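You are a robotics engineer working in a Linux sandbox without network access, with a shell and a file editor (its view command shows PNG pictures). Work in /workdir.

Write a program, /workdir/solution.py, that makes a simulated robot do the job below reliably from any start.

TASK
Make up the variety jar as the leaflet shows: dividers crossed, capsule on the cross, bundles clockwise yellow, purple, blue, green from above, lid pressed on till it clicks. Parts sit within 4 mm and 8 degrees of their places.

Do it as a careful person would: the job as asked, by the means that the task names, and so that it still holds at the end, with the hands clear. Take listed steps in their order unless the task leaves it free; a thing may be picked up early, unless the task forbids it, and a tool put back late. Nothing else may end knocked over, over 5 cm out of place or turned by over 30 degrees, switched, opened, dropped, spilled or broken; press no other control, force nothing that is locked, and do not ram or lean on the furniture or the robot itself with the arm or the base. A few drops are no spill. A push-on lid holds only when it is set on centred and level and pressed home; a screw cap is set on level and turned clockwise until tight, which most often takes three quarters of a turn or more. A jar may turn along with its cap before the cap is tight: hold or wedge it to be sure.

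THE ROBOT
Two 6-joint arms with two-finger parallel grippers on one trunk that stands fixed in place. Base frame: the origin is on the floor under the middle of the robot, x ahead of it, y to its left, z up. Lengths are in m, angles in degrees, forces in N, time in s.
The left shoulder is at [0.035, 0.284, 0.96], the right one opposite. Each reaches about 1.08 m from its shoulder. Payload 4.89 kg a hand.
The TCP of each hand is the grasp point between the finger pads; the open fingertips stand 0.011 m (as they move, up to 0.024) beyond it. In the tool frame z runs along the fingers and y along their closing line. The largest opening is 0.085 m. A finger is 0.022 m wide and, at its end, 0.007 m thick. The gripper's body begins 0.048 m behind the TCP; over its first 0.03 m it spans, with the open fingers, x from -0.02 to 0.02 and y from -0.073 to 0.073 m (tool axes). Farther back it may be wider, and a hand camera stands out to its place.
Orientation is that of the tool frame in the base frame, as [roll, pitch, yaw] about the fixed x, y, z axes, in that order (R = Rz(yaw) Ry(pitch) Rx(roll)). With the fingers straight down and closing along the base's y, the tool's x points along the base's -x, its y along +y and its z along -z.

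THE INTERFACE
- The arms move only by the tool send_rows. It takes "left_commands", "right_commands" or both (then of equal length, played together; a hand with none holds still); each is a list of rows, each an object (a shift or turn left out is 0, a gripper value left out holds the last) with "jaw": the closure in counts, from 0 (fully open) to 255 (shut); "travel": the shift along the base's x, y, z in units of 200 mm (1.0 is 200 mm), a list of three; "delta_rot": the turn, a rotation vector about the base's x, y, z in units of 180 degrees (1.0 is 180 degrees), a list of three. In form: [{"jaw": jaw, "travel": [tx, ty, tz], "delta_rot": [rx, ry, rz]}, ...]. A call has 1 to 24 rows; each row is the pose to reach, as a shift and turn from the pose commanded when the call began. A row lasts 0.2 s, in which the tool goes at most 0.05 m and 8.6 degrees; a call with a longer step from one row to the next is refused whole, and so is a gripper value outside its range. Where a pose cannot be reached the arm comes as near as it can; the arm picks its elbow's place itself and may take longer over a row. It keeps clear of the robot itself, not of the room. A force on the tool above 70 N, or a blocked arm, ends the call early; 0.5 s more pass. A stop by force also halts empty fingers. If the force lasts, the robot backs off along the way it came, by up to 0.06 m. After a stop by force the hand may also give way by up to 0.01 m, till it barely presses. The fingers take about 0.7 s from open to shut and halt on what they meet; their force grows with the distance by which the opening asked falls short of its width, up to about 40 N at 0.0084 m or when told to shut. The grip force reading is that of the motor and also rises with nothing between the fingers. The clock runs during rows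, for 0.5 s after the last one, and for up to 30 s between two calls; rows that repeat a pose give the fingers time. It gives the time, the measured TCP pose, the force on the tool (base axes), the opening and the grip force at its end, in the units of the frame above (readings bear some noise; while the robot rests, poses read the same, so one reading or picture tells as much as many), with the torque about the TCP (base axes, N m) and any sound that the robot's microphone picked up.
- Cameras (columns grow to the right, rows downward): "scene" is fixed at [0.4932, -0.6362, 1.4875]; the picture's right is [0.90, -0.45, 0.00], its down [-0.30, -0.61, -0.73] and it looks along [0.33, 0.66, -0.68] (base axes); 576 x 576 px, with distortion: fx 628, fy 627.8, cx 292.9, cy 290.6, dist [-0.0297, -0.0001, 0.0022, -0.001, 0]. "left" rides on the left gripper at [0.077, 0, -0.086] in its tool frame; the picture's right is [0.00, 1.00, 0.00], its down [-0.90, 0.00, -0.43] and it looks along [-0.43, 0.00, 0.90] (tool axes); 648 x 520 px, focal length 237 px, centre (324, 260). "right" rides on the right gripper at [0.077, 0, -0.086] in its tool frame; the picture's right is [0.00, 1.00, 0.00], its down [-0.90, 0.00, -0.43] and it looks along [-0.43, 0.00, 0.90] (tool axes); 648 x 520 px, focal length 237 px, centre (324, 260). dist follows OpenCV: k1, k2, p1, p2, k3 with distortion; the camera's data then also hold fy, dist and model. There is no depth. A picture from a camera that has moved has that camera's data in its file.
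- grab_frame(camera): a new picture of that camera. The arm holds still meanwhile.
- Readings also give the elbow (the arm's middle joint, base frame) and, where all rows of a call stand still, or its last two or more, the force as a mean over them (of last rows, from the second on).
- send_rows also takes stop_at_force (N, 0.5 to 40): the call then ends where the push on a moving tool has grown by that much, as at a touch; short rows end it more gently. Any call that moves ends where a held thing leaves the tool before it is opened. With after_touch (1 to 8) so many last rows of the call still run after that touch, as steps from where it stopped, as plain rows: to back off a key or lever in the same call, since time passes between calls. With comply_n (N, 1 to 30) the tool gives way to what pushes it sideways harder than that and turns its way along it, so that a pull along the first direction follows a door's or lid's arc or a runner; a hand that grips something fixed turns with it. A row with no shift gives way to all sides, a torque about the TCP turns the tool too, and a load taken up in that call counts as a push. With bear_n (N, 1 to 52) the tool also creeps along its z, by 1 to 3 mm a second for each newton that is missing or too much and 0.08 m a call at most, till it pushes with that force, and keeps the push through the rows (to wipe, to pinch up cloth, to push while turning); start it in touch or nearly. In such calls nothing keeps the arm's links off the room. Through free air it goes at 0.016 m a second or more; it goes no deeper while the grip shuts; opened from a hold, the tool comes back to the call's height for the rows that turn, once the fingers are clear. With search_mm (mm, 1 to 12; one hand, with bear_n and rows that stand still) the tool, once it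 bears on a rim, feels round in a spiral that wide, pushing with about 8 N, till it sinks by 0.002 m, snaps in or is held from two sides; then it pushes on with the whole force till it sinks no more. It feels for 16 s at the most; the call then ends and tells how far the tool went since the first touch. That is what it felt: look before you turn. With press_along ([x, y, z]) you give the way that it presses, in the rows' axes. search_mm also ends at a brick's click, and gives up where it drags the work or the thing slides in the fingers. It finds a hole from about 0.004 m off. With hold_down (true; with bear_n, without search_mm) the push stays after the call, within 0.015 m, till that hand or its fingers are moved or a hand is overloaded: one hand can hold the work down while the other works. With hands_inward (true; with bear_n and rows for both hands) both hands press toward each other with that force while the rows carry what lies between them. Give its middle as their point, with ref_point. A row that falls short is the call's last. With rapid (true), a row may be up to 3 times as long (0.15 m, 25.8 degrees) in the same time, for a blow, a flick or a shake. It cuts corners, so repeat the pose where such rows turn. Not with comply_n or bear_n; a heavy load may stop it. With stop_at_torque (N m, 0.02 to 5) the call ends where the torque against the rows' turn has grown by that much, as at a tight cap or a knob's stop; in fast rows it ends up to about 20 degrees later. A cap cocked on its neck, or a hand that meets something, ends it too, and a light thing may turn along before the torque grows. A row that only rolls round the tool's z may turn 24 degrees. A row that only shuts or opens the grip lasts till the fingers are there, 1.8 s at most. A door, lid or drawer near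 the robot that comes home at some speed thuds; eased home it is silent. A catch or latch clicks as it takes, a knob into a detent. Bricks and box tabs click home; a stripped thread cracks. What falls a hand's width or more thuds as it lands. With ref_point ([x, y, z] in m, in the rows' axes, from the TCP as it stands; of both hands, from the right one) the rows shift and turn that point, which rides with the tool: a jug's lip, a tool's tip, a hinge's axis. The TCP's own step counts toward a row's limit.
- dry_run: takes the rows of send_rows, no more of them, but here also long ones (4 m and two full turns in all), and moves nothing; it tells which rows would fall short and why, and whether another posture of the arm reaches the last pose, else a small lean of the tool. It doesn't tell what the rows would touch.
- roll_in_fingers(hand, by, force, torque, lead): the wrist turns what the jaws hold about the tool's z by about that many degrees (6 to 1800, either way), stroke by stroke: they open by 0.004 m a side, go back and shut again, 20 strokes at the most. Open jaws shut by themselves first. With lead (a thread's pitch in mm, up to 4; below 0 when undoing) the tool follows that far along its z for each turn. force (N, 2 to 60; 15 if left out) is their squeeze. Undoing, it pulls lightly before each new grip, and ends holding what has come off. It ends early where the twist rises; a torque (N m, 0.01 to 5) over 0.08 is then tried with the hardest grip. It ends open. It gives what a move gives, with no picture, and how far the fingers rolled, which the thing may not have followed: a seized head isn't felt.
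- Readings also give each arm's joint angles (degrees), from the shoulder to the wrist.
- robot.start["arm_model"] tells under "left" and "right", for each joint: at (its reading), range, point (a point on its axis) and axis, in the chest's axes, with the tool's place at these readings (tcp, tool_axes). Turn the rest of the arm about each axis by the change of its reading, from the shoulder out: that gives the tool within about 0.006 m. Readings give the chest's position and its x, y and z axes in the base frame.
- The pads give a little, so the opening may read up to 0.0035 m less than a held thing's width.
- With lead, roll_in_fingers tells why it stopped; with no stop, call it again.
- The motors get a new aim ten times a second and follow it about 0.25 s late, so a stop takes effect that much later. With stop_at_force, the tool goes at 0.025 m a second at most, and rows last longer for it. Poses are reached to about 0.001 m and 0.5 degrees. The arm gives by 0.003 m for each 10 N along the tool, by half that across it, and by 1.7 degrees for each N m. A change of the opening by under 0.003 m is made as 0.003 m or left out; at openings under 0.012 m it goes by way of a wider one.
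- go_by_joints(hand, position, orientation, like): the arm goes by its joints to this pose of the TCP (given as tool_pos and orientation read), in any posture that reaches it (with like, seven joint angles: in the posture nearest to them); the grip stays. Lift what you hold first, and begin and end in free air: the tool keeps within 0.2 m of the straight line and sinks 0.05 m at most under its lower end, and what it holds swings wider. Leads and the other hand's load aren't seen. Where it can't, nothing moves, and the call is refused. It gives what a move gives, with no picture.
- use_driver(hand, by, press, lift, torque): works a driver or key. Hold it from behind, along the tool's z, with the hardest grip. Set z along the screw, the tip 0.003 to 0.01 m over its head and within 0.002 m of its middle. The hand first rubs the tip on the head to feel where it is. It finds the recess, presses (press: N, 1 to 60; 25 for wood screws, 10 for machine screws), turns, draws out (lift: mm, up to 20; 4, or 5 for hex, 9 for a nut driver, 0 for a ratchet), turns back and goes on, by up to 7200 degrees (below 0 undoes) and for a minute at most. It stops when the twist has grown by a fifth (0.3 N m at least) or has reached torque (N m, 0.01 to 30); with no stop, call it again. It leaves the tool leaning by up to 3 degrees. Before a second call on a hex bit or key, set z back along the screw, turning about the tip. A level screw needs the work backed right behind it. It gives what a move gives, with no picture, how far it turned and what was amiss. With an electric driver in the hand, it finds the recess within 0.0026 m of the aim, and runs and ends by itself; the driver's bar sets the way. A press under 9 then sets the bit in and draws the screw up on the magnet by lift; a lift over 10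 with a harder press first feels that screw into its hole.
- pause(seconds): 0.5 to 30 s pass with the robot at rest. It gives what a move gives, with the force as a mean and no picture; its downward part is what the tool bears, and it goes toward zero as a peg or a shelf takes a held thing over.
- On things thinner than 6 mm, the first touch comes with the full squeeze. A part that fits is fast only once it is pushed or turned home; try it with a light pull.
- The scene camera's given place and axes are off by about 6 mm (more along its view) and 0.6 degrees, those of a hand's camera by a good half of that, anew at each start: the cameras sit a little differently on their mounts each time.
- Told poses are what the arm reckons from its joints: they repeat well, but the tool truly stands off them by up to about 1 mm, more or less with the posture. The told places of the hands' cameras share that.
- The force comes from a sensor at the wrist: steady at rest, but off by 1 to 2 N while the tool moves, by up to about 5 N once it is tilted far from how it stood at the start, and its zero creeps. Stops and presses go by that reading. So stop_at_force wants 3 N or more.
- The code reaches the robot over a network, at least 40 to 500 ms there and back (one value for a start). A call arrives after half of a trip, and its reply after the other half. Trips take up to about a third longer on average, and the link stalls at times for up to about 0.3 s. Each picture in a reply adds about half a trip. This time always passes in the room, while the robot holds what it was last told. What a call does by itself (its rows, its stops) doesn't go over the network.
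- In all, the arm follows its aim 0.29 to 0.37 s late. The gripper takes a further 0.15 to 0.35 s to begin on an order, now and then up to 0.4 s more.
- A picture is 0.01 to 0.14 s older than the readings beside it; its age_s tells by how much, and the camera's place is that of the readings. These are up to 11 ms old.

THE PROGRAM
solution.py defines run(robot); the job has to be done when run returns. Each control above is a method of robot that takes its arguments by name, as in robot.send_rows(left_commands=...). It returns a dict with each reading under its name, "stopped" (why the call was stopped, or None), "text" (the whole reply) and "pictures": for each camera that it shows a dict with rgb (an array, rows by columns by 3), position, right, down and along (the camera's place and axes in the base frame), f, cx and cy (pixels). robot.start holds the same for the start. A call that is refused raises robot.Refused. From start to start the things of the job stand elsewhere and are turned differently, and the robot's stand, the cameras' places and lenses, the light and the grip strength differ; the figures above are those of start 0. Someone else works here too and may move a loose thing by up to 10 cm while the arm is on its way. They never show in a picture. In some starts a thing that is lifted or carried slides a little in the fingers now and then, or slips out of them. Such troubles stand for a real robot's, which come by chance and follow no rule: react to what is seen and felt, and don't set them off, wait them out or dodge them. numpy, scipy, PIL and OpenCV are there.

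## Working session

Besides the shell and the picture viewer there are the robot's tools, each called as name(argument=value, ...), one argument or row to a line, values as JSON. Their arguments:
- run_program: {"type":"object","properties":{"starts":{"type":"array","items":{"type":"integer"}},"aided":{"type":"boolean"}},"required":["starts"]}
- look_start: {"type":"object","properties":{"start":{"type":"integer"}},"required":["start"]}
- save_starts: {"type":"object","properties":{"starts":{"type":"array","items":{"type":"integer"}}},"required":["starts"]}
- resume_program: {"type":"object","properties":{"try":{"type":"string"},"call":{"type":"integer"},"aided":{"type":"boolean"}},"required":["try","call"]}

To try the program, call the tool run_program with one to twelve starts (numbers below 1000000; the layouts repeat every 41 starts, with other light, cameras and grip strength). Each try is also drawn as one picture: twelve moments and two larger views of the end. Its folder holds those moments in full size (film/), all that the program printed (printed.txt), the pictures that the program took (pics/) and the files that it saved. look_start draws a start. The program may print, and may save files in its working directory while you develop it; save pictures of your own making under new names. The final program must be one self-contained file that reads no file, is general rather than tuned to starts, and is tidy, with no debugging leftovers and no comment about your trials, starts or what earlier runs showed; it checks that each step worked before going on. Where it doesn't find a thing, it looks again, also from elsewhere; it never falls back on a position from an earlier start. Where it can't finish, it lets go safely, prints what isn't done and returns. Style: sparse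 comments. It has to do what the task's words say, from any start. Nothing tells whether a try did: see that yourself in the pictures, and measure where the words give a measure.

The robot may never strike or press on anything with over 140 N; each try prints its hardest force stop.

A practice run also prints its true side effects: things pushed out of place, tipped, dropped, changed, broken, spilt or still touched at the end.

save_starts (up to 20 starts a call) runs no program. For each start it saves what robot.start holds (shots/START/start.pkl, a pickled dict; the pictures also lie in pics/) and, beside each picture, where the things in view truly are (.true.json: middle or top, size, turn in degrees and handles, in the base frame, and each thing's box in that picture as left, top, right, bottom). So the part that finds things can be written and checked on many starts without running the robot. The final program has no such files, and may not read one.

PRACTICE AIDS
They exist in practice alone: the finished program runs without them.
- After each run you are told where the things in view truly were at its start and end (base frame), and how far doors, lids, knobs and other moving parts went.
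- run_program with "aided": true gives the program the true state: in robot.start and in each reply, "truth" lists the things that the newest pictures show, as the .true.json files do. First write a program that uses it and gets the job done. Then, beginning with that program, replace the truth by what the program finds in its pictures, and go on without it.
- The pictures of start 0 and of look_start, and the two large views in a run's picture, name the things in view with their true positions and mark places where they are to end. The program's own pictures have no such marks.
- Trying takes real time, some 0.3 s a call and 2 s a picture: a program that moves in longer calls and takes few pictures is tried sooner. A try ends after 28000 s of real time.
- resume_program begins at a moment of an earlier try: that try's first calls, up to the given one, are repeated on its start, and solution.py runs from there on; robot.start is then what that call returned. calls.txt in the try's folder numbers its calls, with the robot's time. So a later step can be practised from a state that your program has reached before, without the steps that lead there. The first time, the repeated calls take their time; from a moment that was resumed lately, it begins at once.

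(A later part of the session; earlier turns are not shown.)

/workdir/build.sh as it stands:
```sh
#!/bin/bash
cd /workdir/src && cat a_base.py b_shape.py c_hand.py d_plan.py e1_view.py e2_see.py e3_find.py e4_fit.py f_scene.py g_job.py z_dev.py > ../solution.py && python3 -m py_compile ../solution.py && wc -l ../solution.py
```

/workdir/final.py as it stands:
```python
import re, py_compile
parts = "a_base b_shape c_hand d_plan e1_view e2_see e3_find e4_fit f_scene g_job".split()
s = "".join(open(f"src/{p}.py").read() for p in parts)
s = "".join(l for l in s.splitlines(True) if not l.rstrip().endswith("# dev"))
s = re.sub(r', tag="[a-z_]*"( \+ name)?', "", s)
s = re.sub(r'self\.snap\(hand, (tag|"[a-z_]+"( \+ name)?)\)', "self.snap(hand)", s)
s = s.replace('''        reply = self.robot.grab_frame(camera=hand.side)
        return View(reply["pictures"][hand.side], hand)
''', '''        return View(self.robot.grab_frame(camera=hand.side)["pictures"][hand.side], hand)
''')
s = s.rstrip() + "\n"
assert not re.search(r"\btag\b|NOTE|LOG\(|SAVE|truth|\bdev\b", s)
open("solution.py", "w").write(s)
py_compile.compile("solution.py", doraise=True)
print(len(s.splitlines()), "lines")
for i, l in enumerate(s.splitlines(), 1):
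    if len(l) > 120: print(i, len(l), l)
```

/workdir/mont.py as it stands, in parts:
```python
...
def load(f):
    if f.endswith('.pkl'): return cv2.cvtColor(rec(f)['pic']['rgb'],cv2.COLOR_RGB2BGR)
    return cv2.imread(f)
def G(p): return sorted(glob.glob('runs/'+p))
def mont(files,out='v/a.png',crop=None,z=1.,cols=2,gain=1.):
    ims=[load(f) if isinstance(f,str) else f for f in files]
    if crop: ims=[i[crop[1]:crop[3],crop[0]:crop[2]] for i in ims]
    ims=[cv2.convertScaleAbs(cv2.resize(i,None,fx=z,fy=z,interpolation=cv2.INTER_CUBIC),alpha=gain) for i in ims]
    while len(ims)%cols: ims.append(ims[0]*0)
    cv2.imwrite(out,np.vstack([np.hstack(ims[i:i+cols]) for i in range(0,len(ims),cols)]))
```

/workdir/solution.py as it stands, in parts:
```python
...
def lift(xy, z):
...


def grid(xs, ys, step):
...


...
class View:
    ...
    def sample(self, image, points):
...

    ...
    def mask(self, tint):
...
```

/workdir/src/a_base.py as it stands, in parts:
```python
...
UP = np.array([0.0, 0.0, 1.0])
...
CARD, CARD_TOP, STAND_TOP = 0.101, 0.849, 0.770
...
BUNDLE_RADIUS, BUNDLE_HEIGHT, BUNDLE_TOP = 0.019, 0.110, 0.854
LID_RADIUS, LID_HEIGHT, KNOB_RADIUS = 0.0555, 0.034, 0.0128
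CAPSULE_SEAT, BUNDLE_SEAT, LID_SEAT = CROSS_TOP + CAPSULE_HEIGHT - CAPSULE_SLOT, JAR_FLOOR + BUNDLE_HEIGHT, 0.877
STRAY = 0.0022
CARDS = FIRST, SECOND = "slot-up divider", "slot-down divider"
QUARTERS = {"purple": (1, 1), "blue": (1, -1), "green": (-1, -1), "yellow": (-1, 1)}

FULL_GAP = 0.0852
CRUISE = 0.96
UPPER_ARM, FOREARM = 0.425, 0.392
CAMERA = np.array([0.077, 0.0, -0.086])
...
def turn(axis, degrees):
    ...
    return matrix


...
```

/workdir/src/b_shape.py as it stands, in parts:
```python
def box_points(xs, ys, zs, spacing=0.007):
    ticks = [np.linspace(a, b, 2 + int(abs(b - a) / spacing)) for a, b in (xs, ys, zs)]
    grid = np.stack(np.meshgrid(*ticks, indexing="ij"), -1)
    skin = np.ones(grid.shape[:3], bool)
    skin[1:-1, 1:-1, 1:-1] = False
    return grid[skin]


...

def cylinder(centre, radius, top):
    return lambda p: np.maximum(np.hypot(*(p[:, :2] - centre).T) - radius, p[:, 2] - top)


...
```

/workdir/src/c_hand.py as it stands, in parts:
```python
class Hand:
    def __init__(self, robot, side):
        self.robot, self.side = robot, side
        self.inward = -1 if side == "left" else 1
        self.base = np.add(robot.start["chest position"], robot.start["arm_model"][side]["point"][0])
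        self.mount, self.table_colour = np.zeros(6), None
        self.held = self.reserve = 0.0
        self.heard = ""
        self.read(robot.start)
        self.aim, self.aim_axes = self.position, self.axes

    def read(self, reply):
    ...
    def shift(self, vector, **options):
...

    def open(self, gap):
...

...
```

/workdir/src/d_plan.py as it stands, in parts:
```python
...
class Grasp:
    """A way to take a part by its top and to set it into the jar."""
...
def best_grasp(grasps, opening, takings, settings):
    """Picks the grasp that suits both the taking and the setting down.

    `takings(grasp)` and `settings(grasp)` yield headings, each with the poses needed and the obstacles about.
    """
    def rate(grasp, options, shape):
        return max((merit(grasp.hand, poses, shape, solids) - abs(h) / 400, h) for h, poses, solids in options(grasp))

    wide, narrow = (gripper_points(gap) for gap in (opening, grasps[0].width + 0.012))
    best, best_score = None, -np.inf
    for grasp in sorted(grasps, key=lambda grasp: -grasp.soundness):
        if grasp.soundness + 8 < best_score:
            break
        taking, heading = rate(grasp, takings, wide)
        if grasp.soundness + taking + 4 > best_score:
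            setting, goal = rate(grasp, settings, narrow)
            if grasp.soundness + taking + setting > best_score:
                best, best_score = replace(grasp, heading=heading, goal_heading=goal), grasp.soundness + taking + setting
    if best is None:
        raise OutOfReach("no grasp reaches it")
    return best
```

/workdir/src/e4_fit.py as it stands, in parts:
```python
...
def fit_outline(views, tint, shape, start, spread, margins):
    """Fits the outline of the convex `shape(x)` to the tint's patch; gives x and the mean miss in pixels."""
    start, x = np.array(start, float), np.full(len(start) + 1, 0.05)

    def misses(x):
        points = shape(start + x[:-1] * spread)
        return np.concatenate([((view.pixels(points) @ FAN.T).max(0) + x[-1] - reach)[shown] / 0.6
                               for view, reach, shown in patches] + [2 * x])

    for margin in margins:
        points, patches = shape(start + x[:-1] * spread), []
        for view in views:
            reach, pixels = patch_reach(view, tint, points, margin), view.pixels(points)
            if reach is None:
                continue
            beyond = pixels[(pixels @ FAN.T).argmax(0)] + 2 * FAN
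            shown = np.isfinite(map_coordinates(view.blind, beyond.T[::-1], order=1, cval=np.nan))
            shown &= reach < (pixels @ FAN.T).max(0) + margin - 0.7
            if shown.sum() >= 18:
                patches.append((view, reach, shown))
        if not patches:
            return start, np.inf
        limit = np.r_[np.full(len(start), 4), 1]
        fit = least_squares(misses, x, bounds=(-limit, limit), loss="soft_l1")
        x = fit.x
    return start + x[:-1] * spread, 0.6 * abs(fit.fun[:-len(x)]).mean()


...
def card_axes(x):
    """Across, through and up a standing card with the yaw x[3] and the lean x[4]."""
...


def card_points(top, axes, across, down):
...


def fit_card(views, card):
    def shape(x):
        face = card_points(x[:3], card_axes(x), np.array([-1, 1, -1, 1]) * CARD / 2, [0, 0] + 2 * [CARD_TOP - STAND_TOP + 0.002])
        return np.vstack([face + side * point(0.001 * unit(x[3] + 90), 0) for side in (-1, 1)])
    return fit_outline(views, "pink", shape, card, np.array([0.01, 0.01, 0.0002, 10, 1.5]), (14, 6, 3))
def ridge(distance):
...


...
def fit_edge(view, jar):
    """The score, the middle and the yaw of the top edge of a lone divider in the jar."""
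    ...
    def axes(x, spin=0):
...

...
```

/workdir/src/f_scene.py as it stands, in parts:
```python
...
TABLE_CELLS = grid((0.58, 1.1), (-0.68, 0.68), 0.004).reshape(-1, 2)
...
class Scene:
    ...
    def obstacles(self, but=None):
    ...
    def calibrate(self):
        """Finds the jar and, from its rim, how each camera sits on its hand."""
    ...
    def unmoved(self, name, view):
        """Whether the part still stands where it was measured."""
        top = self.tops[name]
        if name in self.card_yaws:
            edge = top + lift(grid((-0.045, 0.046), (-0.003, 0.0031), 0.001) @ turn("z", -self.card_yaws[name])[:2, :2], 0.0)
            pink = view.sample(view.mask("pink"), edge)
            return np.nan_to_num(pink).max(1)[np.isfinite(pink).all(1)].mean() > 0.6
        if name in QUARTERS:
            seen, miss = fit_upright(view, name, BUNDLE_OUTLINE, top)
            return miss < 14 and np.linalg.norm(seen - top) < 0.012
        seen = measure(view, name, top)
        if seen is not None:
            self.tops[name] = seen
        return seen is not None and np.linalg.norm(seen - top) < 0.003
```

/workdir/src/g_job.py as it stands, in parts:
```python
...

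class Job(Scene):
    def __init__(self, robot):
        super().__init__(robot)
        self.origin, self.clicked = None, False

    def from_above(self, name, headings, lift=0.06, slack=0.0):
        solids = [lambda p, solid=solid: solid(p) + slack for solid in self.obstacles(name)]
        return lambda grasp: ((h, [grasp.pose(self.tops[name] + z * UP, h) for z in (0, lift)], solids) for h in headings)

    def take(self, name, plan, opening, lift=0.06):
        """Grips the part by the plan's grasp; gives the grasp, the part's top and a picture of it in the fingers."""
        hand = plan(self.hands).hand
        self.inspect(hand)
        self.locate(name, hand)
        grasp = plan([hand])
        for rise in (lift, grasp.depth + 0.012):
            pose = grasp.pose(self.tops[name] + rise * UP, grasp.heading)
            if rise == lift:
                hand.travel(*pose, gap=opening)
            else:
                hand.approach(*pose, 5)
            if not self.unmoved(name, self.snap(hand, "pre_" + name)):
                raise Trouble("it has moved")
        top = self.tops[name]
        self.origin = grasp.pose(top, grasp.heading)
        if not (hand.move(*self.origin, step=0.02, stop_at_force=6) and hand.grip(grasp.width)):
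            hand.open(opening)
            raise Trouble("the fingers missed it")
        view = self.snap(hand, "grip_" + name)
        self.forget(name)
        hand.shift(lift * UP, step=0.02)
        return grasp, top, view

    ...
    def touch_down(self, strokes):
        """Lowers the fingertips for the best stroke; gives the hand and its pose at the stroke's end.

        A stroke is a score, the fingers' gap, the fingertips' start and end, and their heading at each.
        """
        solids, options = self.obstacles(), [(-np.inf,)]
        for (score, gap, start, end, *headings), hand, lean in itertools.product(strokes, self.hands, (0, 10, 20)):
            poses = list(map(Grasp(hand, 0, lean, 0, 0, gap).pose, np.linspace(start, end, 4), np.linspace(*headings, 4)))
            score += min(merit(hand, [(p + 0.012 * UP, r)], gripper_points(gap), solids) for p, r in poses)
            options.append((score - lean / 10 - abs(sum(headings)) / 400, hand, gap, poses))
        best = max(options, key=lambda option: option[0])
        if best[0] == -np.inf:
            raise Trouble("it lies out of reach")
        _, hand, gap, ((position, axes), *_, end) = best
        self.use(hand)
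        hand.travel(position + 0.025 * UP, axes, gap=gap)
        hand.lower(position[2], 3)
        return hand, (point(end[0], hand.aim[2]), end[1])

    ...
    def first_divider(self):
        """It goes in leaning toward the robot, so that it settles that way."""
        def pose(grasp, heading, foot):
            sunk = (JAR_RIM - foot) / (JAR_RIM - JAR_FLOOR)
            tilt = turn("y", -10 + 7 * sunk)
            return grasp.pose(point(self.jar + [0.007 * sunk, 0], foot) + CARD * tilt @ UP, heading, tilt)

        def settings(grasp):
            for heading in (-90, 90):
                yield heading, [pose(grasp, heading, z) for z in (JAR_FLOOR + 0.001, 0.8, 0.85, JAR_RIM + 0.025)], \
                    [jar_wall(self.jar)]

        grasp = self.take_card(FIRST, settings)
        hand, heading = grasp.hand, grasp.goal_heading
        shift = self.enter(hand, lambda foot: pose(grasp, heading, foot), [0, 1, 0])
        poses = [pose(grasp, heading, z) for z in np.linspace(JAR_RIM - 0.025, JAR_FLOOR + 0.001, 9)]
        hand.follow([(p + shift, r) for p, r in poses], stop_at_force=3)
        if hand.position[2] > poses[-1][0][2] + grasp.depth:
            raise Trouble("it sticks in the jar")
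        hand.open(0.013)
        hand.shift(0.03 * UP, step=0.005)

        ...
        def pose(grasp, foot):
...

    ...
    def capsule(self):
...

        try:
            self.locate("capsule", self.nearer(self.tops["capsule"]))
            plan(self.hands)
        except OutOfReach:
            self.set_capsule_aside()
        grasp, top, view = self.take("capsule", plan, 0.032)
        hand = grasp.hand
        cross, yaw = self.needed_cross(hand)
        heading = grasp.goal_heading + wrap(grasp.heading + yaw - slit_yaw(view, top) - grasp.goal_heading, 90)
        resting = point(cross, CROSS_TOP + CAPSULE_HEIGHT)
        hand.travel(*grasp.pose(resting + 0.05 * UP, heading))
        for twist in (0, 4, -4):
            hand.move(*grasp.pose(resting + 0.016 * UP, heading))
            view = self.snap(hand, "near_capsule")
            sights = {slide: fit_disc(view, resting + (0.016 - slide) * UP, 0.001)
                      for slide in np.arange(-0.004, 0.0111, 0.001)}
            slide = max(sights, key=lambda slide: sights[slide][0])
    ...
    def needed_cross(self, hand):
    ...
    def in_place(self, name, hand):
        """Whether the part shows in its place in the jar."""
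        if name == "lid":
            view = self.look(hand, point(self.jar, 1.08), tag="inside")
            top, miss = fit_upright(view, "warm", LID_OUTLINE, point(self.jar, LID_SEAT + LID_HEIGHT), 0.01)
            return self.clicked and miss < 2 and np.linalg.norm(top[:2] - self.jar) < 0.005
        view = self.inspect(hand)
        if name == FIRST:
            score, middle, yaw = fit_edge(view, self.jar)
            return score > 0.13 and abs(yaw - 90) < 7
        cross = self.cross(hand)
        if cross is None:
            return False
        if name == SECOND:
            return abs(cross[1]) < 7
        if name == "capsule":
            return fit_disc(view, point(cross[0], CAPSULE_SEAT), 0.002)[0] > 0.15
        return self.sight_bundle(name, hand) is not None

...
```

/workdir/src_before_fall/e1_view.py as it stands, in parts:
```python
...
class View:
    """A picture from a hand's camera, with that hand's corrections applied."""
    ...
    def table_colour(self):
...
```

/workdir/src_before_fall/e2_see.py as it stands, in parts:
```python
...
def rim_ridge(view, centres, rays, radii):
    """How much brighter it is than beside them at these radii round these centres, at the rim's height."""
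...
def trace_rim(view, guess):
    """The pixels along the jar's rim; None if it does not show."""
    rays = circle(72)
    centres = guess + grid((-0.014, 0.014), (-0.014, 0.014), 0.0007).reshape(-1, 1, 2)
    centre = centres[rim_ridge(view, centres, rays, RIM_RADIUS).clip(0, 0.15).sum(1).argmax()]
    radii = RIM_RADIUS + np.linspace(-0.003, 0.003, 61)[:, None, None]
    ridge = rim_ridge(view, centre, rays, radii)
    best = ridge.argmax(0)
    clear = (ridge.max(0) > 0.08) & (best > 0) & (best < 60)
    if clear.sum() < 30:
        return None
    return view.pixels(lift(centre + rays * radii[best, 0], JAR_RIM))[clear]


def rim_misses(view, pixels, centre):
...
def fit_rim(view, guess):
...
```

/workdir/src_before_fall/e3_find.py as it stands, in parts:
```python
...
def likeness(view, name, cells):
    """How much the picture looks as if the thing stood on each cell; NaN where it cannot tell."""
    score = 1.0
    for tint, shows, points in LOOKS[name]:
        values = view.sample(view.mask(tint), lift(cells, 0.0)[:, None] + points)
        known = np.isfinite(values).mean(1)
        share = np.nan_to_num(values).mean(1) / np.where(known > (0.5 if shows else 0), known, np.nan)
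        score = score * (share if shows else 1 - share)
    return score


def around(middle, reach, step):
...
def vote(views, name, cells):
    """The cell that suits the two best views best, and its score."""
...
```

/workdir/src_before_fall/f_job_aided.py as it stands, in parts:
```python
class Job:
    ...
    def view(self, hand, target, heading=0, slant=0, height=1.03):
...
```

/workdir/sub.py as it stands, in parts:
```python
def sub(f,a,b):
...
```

```bash
cd /workdir && python3 - <<'E'
from sub import sub
sub('a_base.py','LID_RADIUS, LID_HEIGHT, KNOB_RADIUS = 0.0555, 0.034, 0.0128','LID_RADIUS, LID_HEIGHT = 0.0555, 0.034')
sub('a_base.py','STRAY = 0.0022\n','STRAY = 0.0022  # A bundle farther than this from its place is shifted.\n')
sub('a_base.py','''FULL_GAP = 0.0852
CRUISE = 0.96
''','''# The robot: the widest opening, the height for crossing the table, the arm's links and the camera on the tool.
FULL_GAP = 0.0852
CRUISE = 0.96
''')
sub('b_shape.py','''    grid = np.stack(np.meshgrid(*ticks, indexing="ij"), -1)
    skin = np.ones(grid.shape[:3], bool)
    skin[1:-1, 1:-1, 1:-1] = False
    return grid[skin]
''','''    points = np.stack(np.meshgrid(*ticks, indexing="ij"), -1)
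    skin = np.ones(points.shape[:3], bool)
    skin[1:-1, 1:-1, 1:-1] = False
    return points[skin]
''')
sub('b_shape.py','def cylinder(centre, radius, top):','# An obstacle is a function that gives the distance of points from it.\ndef cylinder(centre, radius, top):')
sub('c_hand.py','''class Hand:
''','''class Hand:
    """One arm, with its last readings and the pose that it was last sent to."""

''')
sub('d_plan.py','''            if grasp.soundness + taking + setting > best_score:
                best, best_score = replace(grasp, heading=heading, goal_heading=goal), grasp.soundness + taking + setting
''','''            score = grasp.soundness + taking + setting
            if score > best_score:
                best, best_score = replace(grasp, heading=heading, goal_heading=goal), score
''')
sub('e2_see.py','''    ridge = rim_ridge(view, centre, rays, radii)
    best = ridge.argmax(0)
    clear = (ridge.max(0) > 0.08) & (best > 0) & (best < 60)''','''    gleam = rim_ridge(view, centre, rays, radii)
    best = gleam.argmax(0)
    clear = (gleam.max(0) > 0.08) & (best > 0) & (best < 60)''')
sub('e3_find.py','''        share = np.nan_to_num(values).mean(1) / np.where(known > (0.5 if shows else 0), known, np.nan)
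        score = score * (share if shows else 1 - share)''','''        tinted = np.nan_to_num(values).mean(1) / np.where(known > (0.5 if shows else 0), known, np.nan)
        score = score * (tinted if shows else 1 - tinted)''')
sub('e4_fit.py','for view, reach, shown in patches]','for view, reach, shown in sights]')
sub('e4_fit.py','points, patches = shape(','points, sights = shape(')
sub('e4_fit.py','patches.append((view, reach, shown))\n        if not patches:','sights.append((view, reach, shown))\n        if not sights:')
sub('e4_fit.py','''        face = card_points(x[:3], card_axes(x), np.array([-1, 1, -1, 1]) * CARD / 2, [0, 0] + 2 * [CARD_TOP - STAND_TOP + 0.002])
''','''        down = np.repeat([0, CARD_TOP - STAND_TOP + 0.002], 2)
        face = card_points(x[:3], card_axes(x), np.array([-1, 1, -1, 1]) * CARD / 2, down)
''')
sub('f_scene.py','''            edge = top + lift(grid((-0.045, 0.046), (-0.003, 0.0031), 0.001) @ turn("z", -self.card_yaws[name])[:2, :2], 0.0)
            pink = view.sample(view.mask("pink"), edge)
''','''            edge = grid((-0.045, 0.046), (-0.003, 0.0031), 0.001) @ turn("z", -self.card_yaws[name])[:2, :2]
            pink = view.sample(view.mask("pink"), top + lift(edge, 0.0))
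''')
sub('g_job.py','''    def from_above(self, name, headings, lift=0.06, slack=0.0):
        solids = [lambda p, solid=solid: solid(p) + slack for solid in self.obstacles(name)]
        return lambda grasp: ((h, [grasp.pose(self.tops[name] + z * UP, h) for z in (0, lift)], solids) for h in headings)

    def take(self, name, plan, opening, lift=0.06):''','''    def from_above(self, name, headings, hoist=0.06, slack=0.0):
        solids = [lambda p, solid=solid: solid(p) + slack for solid in self.obstacles(name)]
        tops = [self.tops[name], self.tops[name] + hoist * UP]
        return lambda grasp: ((heading, [grasp.pose(top, heading) for top in tops], solids) for heading in headings)

    def take(self, name, plan, opening, hoist=0.06):''')
sub('g_job.py','for rise in (lift, grasp.depth + 0.012):','for rise in (hoist, grasp.depth + 0.012):')
sub('g_job.py','if rise == lift:','if rise == hoist:')
sub('g_job.py','hand.shift(lift * UP, step=0.02)','hand.shift(hoist * UP, step=0.02)')
sub('g_job.py','''            poses = list(map(Grasp(hand, 0, lean, 0, 0, gap).pose, np.linspace(start, end, 4), np.linspace(*headings, 4)))
''','''            tips = Grasp(hand, 0, lean, 0, 0, gap)
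            poses = list(map(tips.pose, np.linspace(start, end, 4), np.linspace(*headings, 4)))
''')
sub('g_job.py','''            cross, yaw = self.needed_cross(hand)
            if abs(yaw) < 3:''','''            _, yaw = self.needed_cross(hand)
            if abs(yaw) < 3:''')
sub('g_job.py','score, middle, yaw = fit_edge(view, self.jar)','score, _, yaw = fit_edge(view, self.jar)')
sub('g_job.py','''class Job(Scene):
''','''class Job(Scene):
    """The leaflet's steps. Each is checked by a look into the jar before the next begins."""

''')
sub('g_job.py','''        hand.open(0.013)
        hand.shift(0.03 * UP, step=0.005)''','''        hand.open(0.013)
        hand.shift(0.03 * UP, step=0.005)''')
E
python3 final.py; grep -n "^def \|^class \|^[A-Z_]* =" solution.py | wc -l; sed -n 1,60p solution.py
```

```text
1481 lines
82
"""Makes up the variety jar: crossed dividers, capsule, four bundles and the lid."""
import itertools
from contextlib import suppress
from dataclasses import dataclass, replace
from functools import cache, cached_property, partial

import cv2
import numpy as np
from scipy.ndimage import distance_transform_edt, gaussian_filter, map_coordinates, maximum_filter1d
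from scipy.optimize import least_squares
from scipy.spatial.transform import Rotation

UP = np.array([0.0, 0.0, 1.0])

# Heights above the floor and sizes of the parts, in m.
TABLE = 0.740
JAR_FLOOR, JAR_RIM, JAR_INNER, JAR_OUTER = 0.750, 0.888, 0.0525, 0.0545
HOLDER_TOP, HOLDER_RADIUS, JAR_SETBACK = 0.770, 0.0745, 0.2
CARD, CARD_TOP, STAND_TOP = 0.101, 0.849, 0.770
CROSS_TOP = JAR_FLOOR + CARD
CAPSULE_RADIUS, CAPSULE_HEIGHT, CAPSULE_SLOT = 0.009, 0.024, 0.009
BUNDLE_RADIUS, BUNDLE_HEIGHT, BUNDLE_TOP = 0.019, 0.110, 0.854
LID_RADIUS, LID_HEIGHT = 0.0555, 0.034
CAPSULE_SEAT, BUNDLE_SEAT, LID_SEAT = CROSS_TOP + CAPSULE_HEIGHT - CAPSULE_SLOT, JAR_FLOOR + BUNDLE_HEIGHT, 0.877
STRAY = 0.0022  # A bundle farther than this from its place is shifted.
CARDS = FIRST, SECOND = "slot-up divider", "slot-down divider"
QUARTERS = {"purple": (1, 1), "blue": (1, -1), "green": (-1, -1), "yellow": (-1, 1)}

# The robot: the widest opening, the height for crossing the table, the arm's links and the camera on the tool.
FULL_GAP = 0.0852
CRUISE = 0.96
UPPER_ARM, FOREARM = 0.425, 0.392
CAMERA = np.array([0.077, 0.0, -0.086])


class Trouble(Exception):
    """A step could not be done."""


class OutOfReach(Trouble):
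    """No grasp will do."""


def unit(degrees):
    return np.array([np.cos(np.radians(degrees)), np.sin(np.radians(degrees))])


def bearing(vector):
    return np.degrees(np.arctan2(vector[1], vector[0]))


def wrap(degrees, period=360.0):
    return (degrees + period / 2) % period - period / 2


def point(xy, z):
    return np.array([xy[0], xy[1], z], float)


def turn(axis, degrees):
```

run_program(
  starts=[166,167,168,169,170,171,172,173,174,175,176,177],
)

```text
start 166: the program ran to its end; ended at 483 s after 234 calls; force stops 0; side effects: none; picture: runs/083_start166/film.png
truly, at the start (base frame, m): slotted divider middle [0.825, 0.289, 0.798], turned -114.0 degrees; slotted divider middle [0.88, 0.265, 0.798], turned -114.0 degrees; drying capsule middle [0.907, 0.021, 0.752], turned 67.0 degrees; small bundle middle [0.838, -0.222, 0.799], turned -79.0 degrees; small bundle middle [0.718, -0.181, 0.799], turned -67.0 degrees; small bundle middle [0.758, -0.262, 0.799], turned -55.0 degrees; small bundle middle [0.798, -0.141, 0.799], turned -43.0 degrees; knobbed copper lid middle [0.686, 0.18, 0.757], turned 73.0 degrees
truly, at the end (base frame, m): slotted divider middle [0.776, 0.031, 0.8], turned -89.0 degrees; slotted divider middle [0.777, 0.031, 0.8], turned -178.0 degrees; small bundle middle [0.753, 0.052, 0.805], turned -80.0 degrees; small bundle middle [0.754, 0.008, 0.805], turned -66.0 degrees; small bundle middle [0.799, 0.009, 0.805], turned -59.0 degrees; knobbed copper lid middle [0.776, 0.03, 0.894], turned 73.0 degrees

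start 167: the program ran to its end; ended at 550 s after 255 calls; force stops 0; side effects: none; picture: runs/083_start167/film.png
truly, at the start (base frame, m): slotted divider middle [0.69, 0.347, 0.798], turned -120.0 degrees; slotted divider middle [0.742, 0.317, 0.798], turned -120.0 degrees; drying capsule middle [0.922, -0.037, 0.752], turned -6.0 degrees; small bundle middle [0.932, -0.347, 0.799], turned -95.0 degrees; small bundle middle [0.828, -0.273, 0.799], turned -83.0 degrees; small bundle middle [0.843, -0.362, 0.799], turned -71.0 degrees; small bundle middle [0.917, -0.258, 0.799], turned -59.0 degrees; knobbed copper lid middle [0.914, 0.413, 0.757], turned 89.0 degrees; divider stand middle [0.716, 0.332, 0.755], turned -120.0 degrees; variety jar middle [0.775, 0.03, 0.817], turned -90.0 degrees
truly, at the end (base frame, m): slotted divider middle [0.777, 0.031, 0.8], turned -90.0 degrees; slotted divider middle [0.777, 0.03, 0.8], turned -180.0 degrees; small bundle middle [0.756, 0.053, 0.805], turned -103.0 degrees; small bundle middle [0.755, 0.009, 0.805], turned -74.0 degrees; small bundle middle [0.798, 0.009, 0.805], turned -76.0 degrees; knobbed copper lid middle [0.777, 0.03, 0.894], turned 89.0 degrees

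start 168: the program ran to its end; ended at 478 s after 239 calls; force stops 0; side effects: none; picture: runs/083_start168/film.png
truly, at the start (base frame, m): slotted divider middle [0.794, 0.17, 0.798], turned -72.0 degrees; slotted divider middle [0.851, 0.189, 0.798], turned -72.0 degrees; drying capsule middle [0.676, -0.069, 0.752], turned 3.0 degrees; small bundle middle [0.949, -0.352, 0.799], turned -112.0 degrees; small bundle middle [0.871, -0.252, 0.799], turned -100.0 degrees; small bundle middle [0.859, -0.341, 0.799], turned -88.0 degrees; small bundle middle [0.96, -0.263, 0.799], turned -76.0 degrees; knobbed copper lid middle [0.864, 0.528, 0.757], turned 128.0 degrees; variety jar middle [0.775, 0.03, 0.817], turned -90.0 degrees; divider stand middle [0.822, 0.18, 0.755], turned -72.0 degrees
truly, at the end (base frame, m): slotted divider middle [0.777, 0.029, 0.8], turned 90.0 degrees; slotted divider middle [0.777, 0.029, 0.8], turned 0.0 degrees; small bundle middle [0.753, 0.052, 0.805], turned -100.0 degrees; small bundle middle [0.754, 0.007, 0.805], turned -103.0 degrees; small bundle middle [0.798, 0.007, 0.805], turned -76.0 degrees; small bundle middle [0.799, 0.052, 0.805], turned -125.0 degrees; knobbed copper lid middle [0.776, 0.03, 0.894], turned 128.0 degrees

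start 169: the program ran to its end; ended at 461 s after 235 calls; force stops 0; side effects: none; picture: runs/083_start169/film.png
truly, at the start (base frame, m): slotted divider middle [0.696, 0.285, 0.798], turned -86.0 degrees; slotted divider middle [0.756, 0.289, 0.798], turned -86.0 degrees; drying capsule middle [0.724, 0.158, 0.752], turned 40.0 degrees; small bundle middle [0.808, -0.409, 0.799], turned -104.0 degrees; small bundle middle [0.716, -0.321, 0.799], turned -92.0 degrees; small bundle middle [0.718, -0.411, 0.799], turned -80.0 degrees; small bundle middle [0.806, -0.319, 0.799], turned -68.0 degrees; knobbed copper lid middle [0.705, 0.542, 0.757], turned 148.0 degrees; bundle tray middle [0.762, -0.365, 0.748], turned -89.0 degrees; divider stand middle [0.726, 0.287, 0.755], turned -86.0 degrees
truly, at the end (base frame, m): slotted divider middle [0.775, 0.029, 0.8], turned 90.0 degrees; slotted divider middle [0.775, 0.029, 0.8], turned 0.0 degrees; small bundle middle [0.753, 0.051, 0.805], turned -97.0 degrees; small bundle middle [0.753, 0.006, 0.805], turned -93.0 degrees; small bundle middle [0.797, 0.008, 0.805], turned -77.0 degrees; small bundle middle [0.798, 0.051, 0.805], turned -38.0 degrees; knobbed copper lid middle [0.775, 0.029, 0.894], turned 148.0 degrees

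start 170: the program ran to its end; ended at 652 s after 278 calls; force stops 0; side effects: none; picture: runs/083_start170/film.png
truly, at the start (base frame, m): slotted divider middle [0.68, 0.395, 0.798], turned -77.0 degrees; slotted divider middle [0.738, 0.409, 0.798], turned -77.0 degrees; drying capsule middle [0.856, 0.176, 0.752], turned -79.0 degrees; small bundle middle [0.8, -0.221, 0.799], turned -140.0 degrees; small bundle middle [0.778, -0.096, 0.799], turned -128.0 degrees; small bundle middle [0.726, -0.17, 0.799], turned -116.0 degrees; small bundle middle [0.851, -0.147, 0.799], turned -104.0 degrees; knobbed copper lid middle [0.707, 0.574, 0.757], turned 168.0 degrees; divider stand middle [0.709, 0.402, 0.755], turned -77.0 degrees; variety jar middle [0.775, 0.13, 0.817], turned -90.0 degrees; bundle tray middle [0.789, -0.159, 0.748], turned -125.0 degrees
truly, at the end (base frame, m): slotted divider middle [0.777, 0.13, 0.8], turned 90.0 degrees; slotted divider middle [0.777, 0.13, 0.8], turned 0.0 degrees; small bundle middle [0.755, 0.151, 0.805], turned -119.0 degrees; small bundle middle [0.755, 0.107, 0.805], turned -120.0 degrees; small bundle middle [0.799, 0.108, 0.805], turned -127.0 degrees; knobbed copper lid middle [0.776, 0.129, 0.894], turned 170.0 degrees; divider stand middle [0.702, 0.4, 0.755], turned -77.0 degrees
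lid: it slipped out of the fingers

start 171: the program ran to its end; ended at 480 s after 232 calls; force stops 0; side effects: none; picture: runs/083_start171/film.png
truly, at the start (base frame, m): slotted divider middle [0.644, 0.191, 0.798], turned -81.0 degrees; slotted divider middle [0.703, 0.201, 0.798], turned -81.0 degrees; drying capsule middle [0.822, 0.018, 0.752], turned 58.0 degrees; small bundle middle [0.758, -0.349, 0.799], turned -137.0 degrees; small bundle middle [0.73, -0.225, 0.799], turned -125.0 degrees; small bundle middle [0.682, -0.301, 0.799], turned -113.0 degrees; small bundle middle [0.806, -0.273, 0.799], turned -101.0 degrees; knobbed copper lid middle [0.936, 0.346, 0.757], turned 93.0 degrees; divider stand middle [0.674, 0.196, 0.755], turned -81.0 degrees; bundle tray middle [0.744, -0.287, 0.748], turned -122.0 degrees; variety jar middle [0.775, -0.07, 0.817], turned -90.0 degrees
truly, at the end (base frame, m): slotted divider middle [0.776, -0.07, 0.8], turned 90.0 degrees; slotted divider middle [0.775, -0.07, 0.8], turned 0.0 degrees; small bundle middle [0.753, -0.048, 0.805], turned -138.0 degrees; small bundle middle [0.754, -0.092, 0.805], turned -124.0 degrees; small bundle middle [0.799, -0.092, 0.805], turned -114.0 degrees; knobbed copper lid middle [0.776, -0.07, 0.894], turned 93.0 degrees

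start 172: the program ran to its end; ended at 158 s after 76 calls; force stops 0; side effects: none; picture: runs/083_start172/film.png
truly, at the start (base frame, m): slotted divider middle [0.774, 0.302, 0.798], turned -88.0 degrees; slotted divider middle [0.834, 0.305, 0.798], turned -88.0 degrees; drying capsule middle [0.702, -0.038, 0.752], turned -155.0 degrees; small bundle middle [0.75, -0.27, 0.799], turned -98.0 degrees; small bundle middle [0.651, -0.191, 0.799], turned -86.0 degrees; small bundle middle [0.661, -0.28, 0.799], turned -74.0 degrees; small bundle middle [0.74, -0.18, 0.799], turned -62.0 degrees; knobbed copper lid middle [0.668, 0.331, 0.757], turned 90.0 degrees; variety jar middle [0.775, 0.08, 0.817], turned -90.0 degrees; divider stand middle [0.804, 0.304, 0.755], turned -88.0 degrees; bundle tray middle [0.701, -0.23, 0.748], turned -83.0 degrees
truly, at the end (base frame, m): slotted divider middle [0.774, 0.302, 0.798], turned -88.0 degrees; slotted divider middle [0.834, 0.305, 0.798], turned -88.0 degrees; drying capsule middle [0.702, -0.038, 0.752], turned -155.0 degrees; small bundle middle [0.75, -0.27, 0.799], turned -98.0 degrees; small bundle middle [0.651, -0.191, 0.799], turned -86.0 degrees; small bundle middle [0.661, -0.28, 0.799], turned -74.0 degrees; small bundle middle [0.74, -0.18, 0.799], turned -62.0 degrees; knobbed copper lid middle [0.668, 0.331, 0.757], turned 90.0 degrees
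slot-up divider: the jar's rim does not show
slot-up divider: the jar's rim does not show
slot-up divider: the jar's rim does not show
slot-up divider: the jar's rim does not show
slot-up divider: the jar's rim does not show
slot-up divider: the jar's rim does not show
slot-up divider: the jar's rim does not show
slot-up divider: the jar's rim does not show
Stopped (too many attempts). Not done: slot-up divider, slot-down divider, capsule, purple, blue, green, yellow, lid

start 173: the program ran to its end; ended at 633 s after 267 calls; force stops 0; side effects: none; picture: runs/083_start173/film.png
truly, at the start (base frame, m): slotted divider middle [0.905, 0.154, 0.798], turned -79.0 degrees; slotted divider middle [0.964, 0.165, 0.798], turned -79.0 degrees; drying capsule middle [0.819, 0.252, 0.752], turned 138.0 degrees; small bundle middle [0.95, -0.41, 0.799], turned -97.0 degrees; small bundle middle [0.849, -0.334, 0.799], turned -85.0 degrees; small bundle middle [0.861, -0.423, 0.799], turned -73.0 degrees; small bundle middle [0.938, -0.321, 0.799], turned -61.0 degrees; knobbed copper lid middle [0.967, 0.442, 0.757], turned -169.0 degrees
truly, at the end (base frame, m): slotted divider middle [0.876, -0.018, 0.8], turned -90.0 degrees; slotted divider middle [0.876, -0.018, 0.8], turned 2.0 degrees; small bundle middle [0.853, 0.002, 0.805], turned -73.0 degrees; small bundle middle [0.854, -0.042, 0.805], turned -82.0 degrees; small bundle middle [0.899, -0.04, 0.805], turned -78.0 degrees; knobbed copper lid middle [0.876, -0.019, 0.894], turned -169.0 degrees

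start 174: the program ran to its end; ended at 502 s after 240 calls; force stops 0; side effects: none; picture: runs/083_start174/film.png
truly, at the start (base frame, m): slotted divider middle [0.839, 0.229, 0.798], turned -88.0 degrees; slotted divider middle [0.899, 0.231, 0.798], turned -88.0 degrees; drying capsule middle [0.669, 0.161, 0.752], turned -50.0 degrees; small bundle middle [0.804, -0.206, 0.799], turned -84.0 degrees; small bundle middle [0.687, -0.155, 0.799], turned -72.0 degrees; small bundle middle [0.72, -0.239, 0.799], turned -60.0 degrees; small bundle middle [0.771, -0.123, 0.799], turned -48.0 degrees; knobbed copper lid middle [0.695, 0.426, 0.757], turned -132.0 degrees; bundle tray middle [0.746, -0.181, 0.748], turned -69.0 degrees; variety jar middle [0.775, 0.08, 0.817], turned -90.0 degrees
truly, at the end (base frame, m): slotted divider middle [0.777, 0.08, 0.8], turned 90.0 degrees; slotted divider middle [0.777, 0.08, 0.8], turned -1.0 degrees; small bundle middle [0.755, 0.102, 0.805], turned -45.0 degrees; small bundle middle [0.755, 0.058, 0.805], turned -75.0 degrees; small bundle middle [0.799, 0.057, 0.805], turned -52.0 degrees; small bundle middle [0.8, 0.103, 0.805], turned -50.0 degrees; knobbed copper lid middle [0.776, 0.08, 0.894], turned -132.0 degrees

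start 175: the program ran to its end; ended at 616 s after 261 calls; force stops 0; side effects: none; picture: runs/083_start175/film.png
truly, at the start (base frame, m): slotted divider middle [0.812, 0.202, 0.798], turned -78.0 degrees; slotted divider middle [0.87, 0.214, 0.798], turned -78.0 degrees; drying capsule middle [0.88, -0.022, 0.752], turned 135.0 degrees; small bundle middle [0.773, -0.306, 0.799], turned -101.0 degrees; small bundle middle [0.677, -0.222, 0.799], turned -89.0 degrees; small bundle middle [0.683, -0.312, 0.799], turned -77.0 degrees; small bundle middle [0.767, -0.216, 0.799], turned -65.0 degrees; knobbed copper lid middle [0.761, 0.369, 0.757], turned 121.0 degrees; divider stand middle [0.841, 0.208, 0.755], turned -78.0 degrees; variety jar middle [0.775, -0.02, 0.817], turned -90.0 degrees; bundle tray middle [0.725, -0.264, 0.748], turned -86.0 degrees
truly, at the end (base frame, m): slotted divider middle [0.776, -0.02, 0.8], turned 90.0 degrees; slotted divider middle [0.776, -0.02, 0.8], turned 1.0 degrees; small bundle middle [0.754, 0.003, 0.805], turned -101.0 degrees; small bundle middle [0.754, -0.041, 0.805], turned -89.0 degrees; small bundle middle [0.798, -0.041, 0.805], turned -80.0 degrees; knobbed copper lid middle [0.776, -0.02, 0.894], turned 121.0 degrees

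start 176: the program ran to its end; ended at 483 s after 239 calls; force stops 0; side effects: none; picture: runs/083_start176/film.png
truly, at the start (base frame, m): slotted divider middle [0.8, 0.306, 0.798], turned -109.0 degrees; slotted divider middle [0.857, 0.287, 0.798], turned -109.0 degrees; drying capsule middle [0.625, -0.041, 0.752], turned 65.0 degrees; small bundle middle [0.931, -0.342, 0.799], turned -102.0 degrees; small bundle middle [0.837, -0.257, 0.799], turned -90.0 degrees; small bundle middle [0.841, -0.347, 0.799], turned -78.0 degrees; small bundle middle [0.927, -0.252, 0.799], turned -66.0 degrees; knobbed copper lid middle [0.871, 0.468, 0.757], turned 141.0 degrees; variety jar middle [0.775, 0.03, 0.817], turned -90.0 degrees; bundle tray middle [0.884, -0.3, 0.748], turned -87.0 degrees
truly, at the end (base frame, m): slotted divider middle [0.776, 0.03, 0.8], turned -90.0 degrees; slotted divider middle [0.775, 0.03, 0.8], turned 180.0 degrees; small bundle middle [0.753, 0.052, 0.805], turned -100.0 degrees; small bundle middle [0.753, 0.008, 0.805], turned -90.0 degrees; small bundle middle [0.797, 0.008, 0.805], turned -79.0 degrees; small bundle middle [0.798, 0.052, 0.805], turned -80.0 degrees; knobbed copper lid middle [0.775, 0.031, 0.894], turned 141.0 degrees

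start 177: the program ran to its end; ended at 479 s after 237 calls; force stops 0; side effects: none; picture: runs/083_start177/film.png
truly, at the start (base frame, m): slotted divider middle [0.652, 0.091, 0.798], turned -83.0 degrees; slotted divider middle [0.711, 0.098, 0.798], turned -83.0 degrees; drying capsule middle [0.904, -0.182, 0.752], turned -94.0 degrees; small bundle middle [0.83, -0.452, 0.799], turned -99.0 degrees; small bundle middle [0.732, -0.372, 0.799], turned -87.0 degrees; small bundle middle [0.741, -0.461, 0.799], turned -75.0 degrees; small bundle middle [0.821, -0.363, 0.799], turned -63.0 degrees; knobbed copper lid middle [0.944, 0.347, 0.757], turned -96.0 degrees; divider stand middle [0.681, 0.094, 0.755], turned -83.0 degrees; variety jar middle [0.775, -0.07, 0.817], turned -90.0 degrees; bundle tray middle [0.781, -0.412, 0.748], turned -84.0 degrees
truly, at the end (base frame, m): slotted divider middle [0.777, -0.069, 0.8], turned 90.0 degrees; slotted divider middle [0.777, -0.069, 0.8], turned 0.0 degrees; small bundle middle [0.754, -0.046, 0.805], turned -104.0 degrees; small bundle middle [0.755, -0.092, 0.805], turned -86.0 degrees; small bundle middle [0.799, -0.09, 0.805], turned -81.0 degrees; small bundle middle [0.8, -0.047, 0.805], turned -61.0 degrees; knobbed copper lid middle [0.776, -0.07, 0.894], turned -96.0 degrees
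```

```bash
cd /workdir && ls runs/083_start172/pics | head -60; cat mont.py; cat runs/083_start172/calls.txt | grep -n grab | head -30
```

```text
000_left.json
000_left.png
000_right.json
000_right.png
000_scene.json
000_scene.png
004_left.json
004_left.png
006_left.json
006_left.png
010_right.json
010_right.png
013_right.json
013_right.png
016_right.json
016_right.png
018_right.json
018_right.png
021_right.json
021_right.png
023_right.json
023_right.png
026_right.json
026_right.png
030_left.json
030_left.png
033_left.json
033_left.png
035_left.json
035_left.png
038_left.json
038_left.png
040_left.json
040_left.png
043_left.json
043_left.png
045_left.json
045_left.png
048_left.json
048_left.png
050_left.json
050_left.png
054_left.json
054_left.png
057_left.json
057_left.png
061_left.json
061_left.png
063_left.json
063_left.png
067_left.json
067_left.png
069_left.json
069_left.png
073_left.json
073_left.png
075_left.json
075_left.png
079_left.json
079_left.png
import cv2,pickle,numpy as np,sys,glob
def rec(f):
    d=pickle.load(open(f,'rb'))
    if 'png' in d['pic']: d['pic']['rgb']=cv2.imdecode(d['pic']['png'],1)
    return d
def load(f):
    if f.endswith('.pkl'): return cv2.cvtColor(rec(f)['pic']['rgb'],cv2.COLOR_RGB2BGR)
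    return cv2.imread(f)
def G(p): return sorted(glob.glob('runs/'+p))
def mont(files,out='v/a.png',crop=None,z=1.,cols=2,gain=1.):
    ims=[load(f) if isinstance(f,str) else f for f in files]
    if crop: ims=[i[crop[1]:crop[3],crop[0]:crop[2]] for i in ims]
    ims=[cv2.convertScaleAbs(cv2.resize(i,None,fx=z,fy=z,interpolation=cv2.INTER_CUBIC),alpha=gain) for i in ims]
    while len(ims)%cols: ims.append(ims[0]*0)
    cv2.imwrite(out,np.vstack([np.hstack(ims[i:i+cols]) for i in range(0,len(ims),cols)]))
3:3 5.5 s grab_frame
5:5 9.4 s grab_frame
8:8 16.5 s grab_frame
10:10 19.6 s grab_frame
12:12 34.2 s grab_frame
14:14 36.2 s grab_frame
16:16 39.6 s grab_frame
18:18 43.1 s grab_frame
20:20 46.6 s grab_frame
23:23 57.2 s grab_frame
25:25 60.2 s grab_frame
27:27 63.7 s grab_frame
29:29 67.1 s grab_frame
31:31 70.5 s grab_frame
33:33 75.2 s grab_frame
35:35 77.1 s grab_frame
37:37 81.2 s grab_frame
39:39 84.5 s grab_frame
42:42 90.7 s grab_frame
44:44 94.0 s grab_frame
47:47 100.3 s grab_frame
49:49 103.8 s grab_frame
52:52 110.3 s grab_frame
54:54 113.7 s grab_frame
57:57 120.2 s grab_frame
59:59 123.5 s grab_frame
62:62 129.4 s grab_frame
64:64 132.7 s grab_frame
67:67 139.1 s grab_frame
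69:69 142.4 s grab_frame
```

```bash
cd /workdir && python3 - <<'E'
from mont import *
f=G('083_start172/pics/*.png')
f=[x for x in f if '000' not in x]
print([x[-13:] for x in f[9:18]])
mont(f[9:18],cols=3,z=0.7)
E
```

```text
['/030_left.png', '/033_left.png', '/035_left.png', '/038_left.png', '/040_left.png', '/043_left.png', '/045_left.png', '/048_left.png', '/050_left.png']
```

View /workdir/v/a.png

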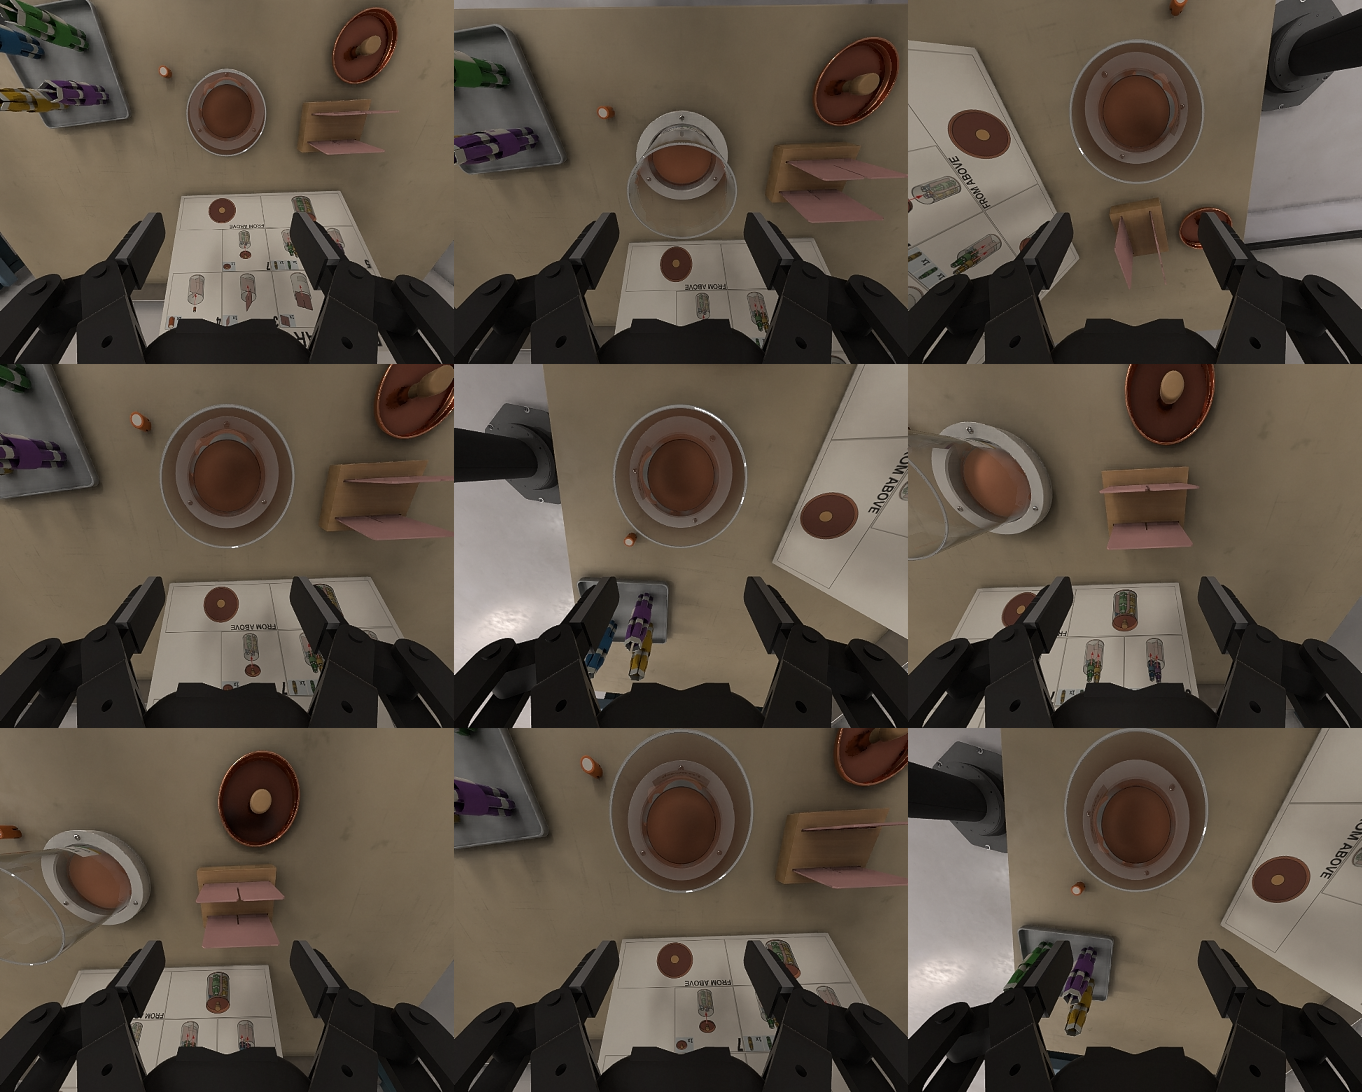

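```bash
cd /workdir && cat runs/083_start172/pics/048_left.json; echo; cat > offl.py <<'E'
from dev import *
def pview(f,hand):
    j=json.load(open(f[:-4]+'.json')); pic=dict(j); pic['rgb']=cv2.cvtColor(cv2.imread(f),cv2.COLOR_BGR2RGB)
    return pic
E
```

```text
{"position": [0.7752, 0.0794, 1.0398], "right": [0.0016, 1.0, 0.0018], "down": [0.9029, -0.0023, 0.4298], "along": [0.4298, 0.0009, -0.9029], "f": 237.1, "cx": 324.0, "cy": 260.0, "age_s": 0.027}
```

```bash
cd /workdir && cat > offl.py <<'E'
from dev import *
CR=np.array([[0,1,0],[-0.9,0,-0.43],[-0.43,0,0.9]]).T; CR=CR/np.linalg.norm(CR,axis=0)
def pview(f,hand,gap=FULL_GAP):
    pic=json.load(open(f[:-4]+'.json')); pic['rgb']=cv2.cvtColor(cv2.imread(f),cv2.COLOR_BGR2RGB)
    A=np.array([pic['right'],pic['down'],pic['along']]).T
    hand.axes=A@CR.T; hand.position=np.array(pic['position'])-hand.axes@CAMERA; hand.gap=gap
    v=View(pic,hand); v.f=f; return v
def hands(): return {k:types.SimpleNamespace(side=k,mount=np.zeros(6),table_colour=None) for k in ('left','right')}
def pics(d): return [x for x in G(d+'/pics/*.png') if '/000' not in x]
E
python3 - <<'E'
from offl import *
np.set_printoptions(precision=4,suppress=True)
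f=pics('083_start172'); H=hands()
sv=[pview(x,H['left' if 'left' in x else 'right']) for x in f[:4]]
H['left'].table_colour=np.mean([v.table_colour() for v in sv[:2]],0); H['right'].table_colour=np.mean([v.table_colour() for v in sv[2:]],0)
jar,sc=vote(sv,'jar',TABLE_CELLS); print(jar,sc)
for side,fs in (('right',f[4:9]),('left',f[9:14])):
    vs=[pview(x,H[side]) for x in fs]
    g=vote(vs[:1],'jar',around(jar,0.03,0.003)); print(side,'guess',g)
    print([None if (p:=trace_rim(v,g[0])) is None else len(p) for v in vs])
    m,j=calibrate(vs,g[0]); print(m,j); H[side].mount=m
    for v in vs:
        p=trace_rim(v,j)
        if p is not None: e=rim_misses(v,p,j); print('  ',len(p),'%.2f %.2f'%(e.mean()*1000,e.std()*1000))
    jar=j
for x in f[16:18]:
    v=pview(x,H['left']); p=trace_rim(v,jar); print(None if p is None else len(p), fit_rim(v,jar))
    if p is not None: print(np.round(rim_misses(v,p,jar)*1000,1))
E
```

```text
Traceback (most recent call last):
  File "<stdin>", line 6, in <module>
NameError: name 'TABLE_CELLS' is not defined
```

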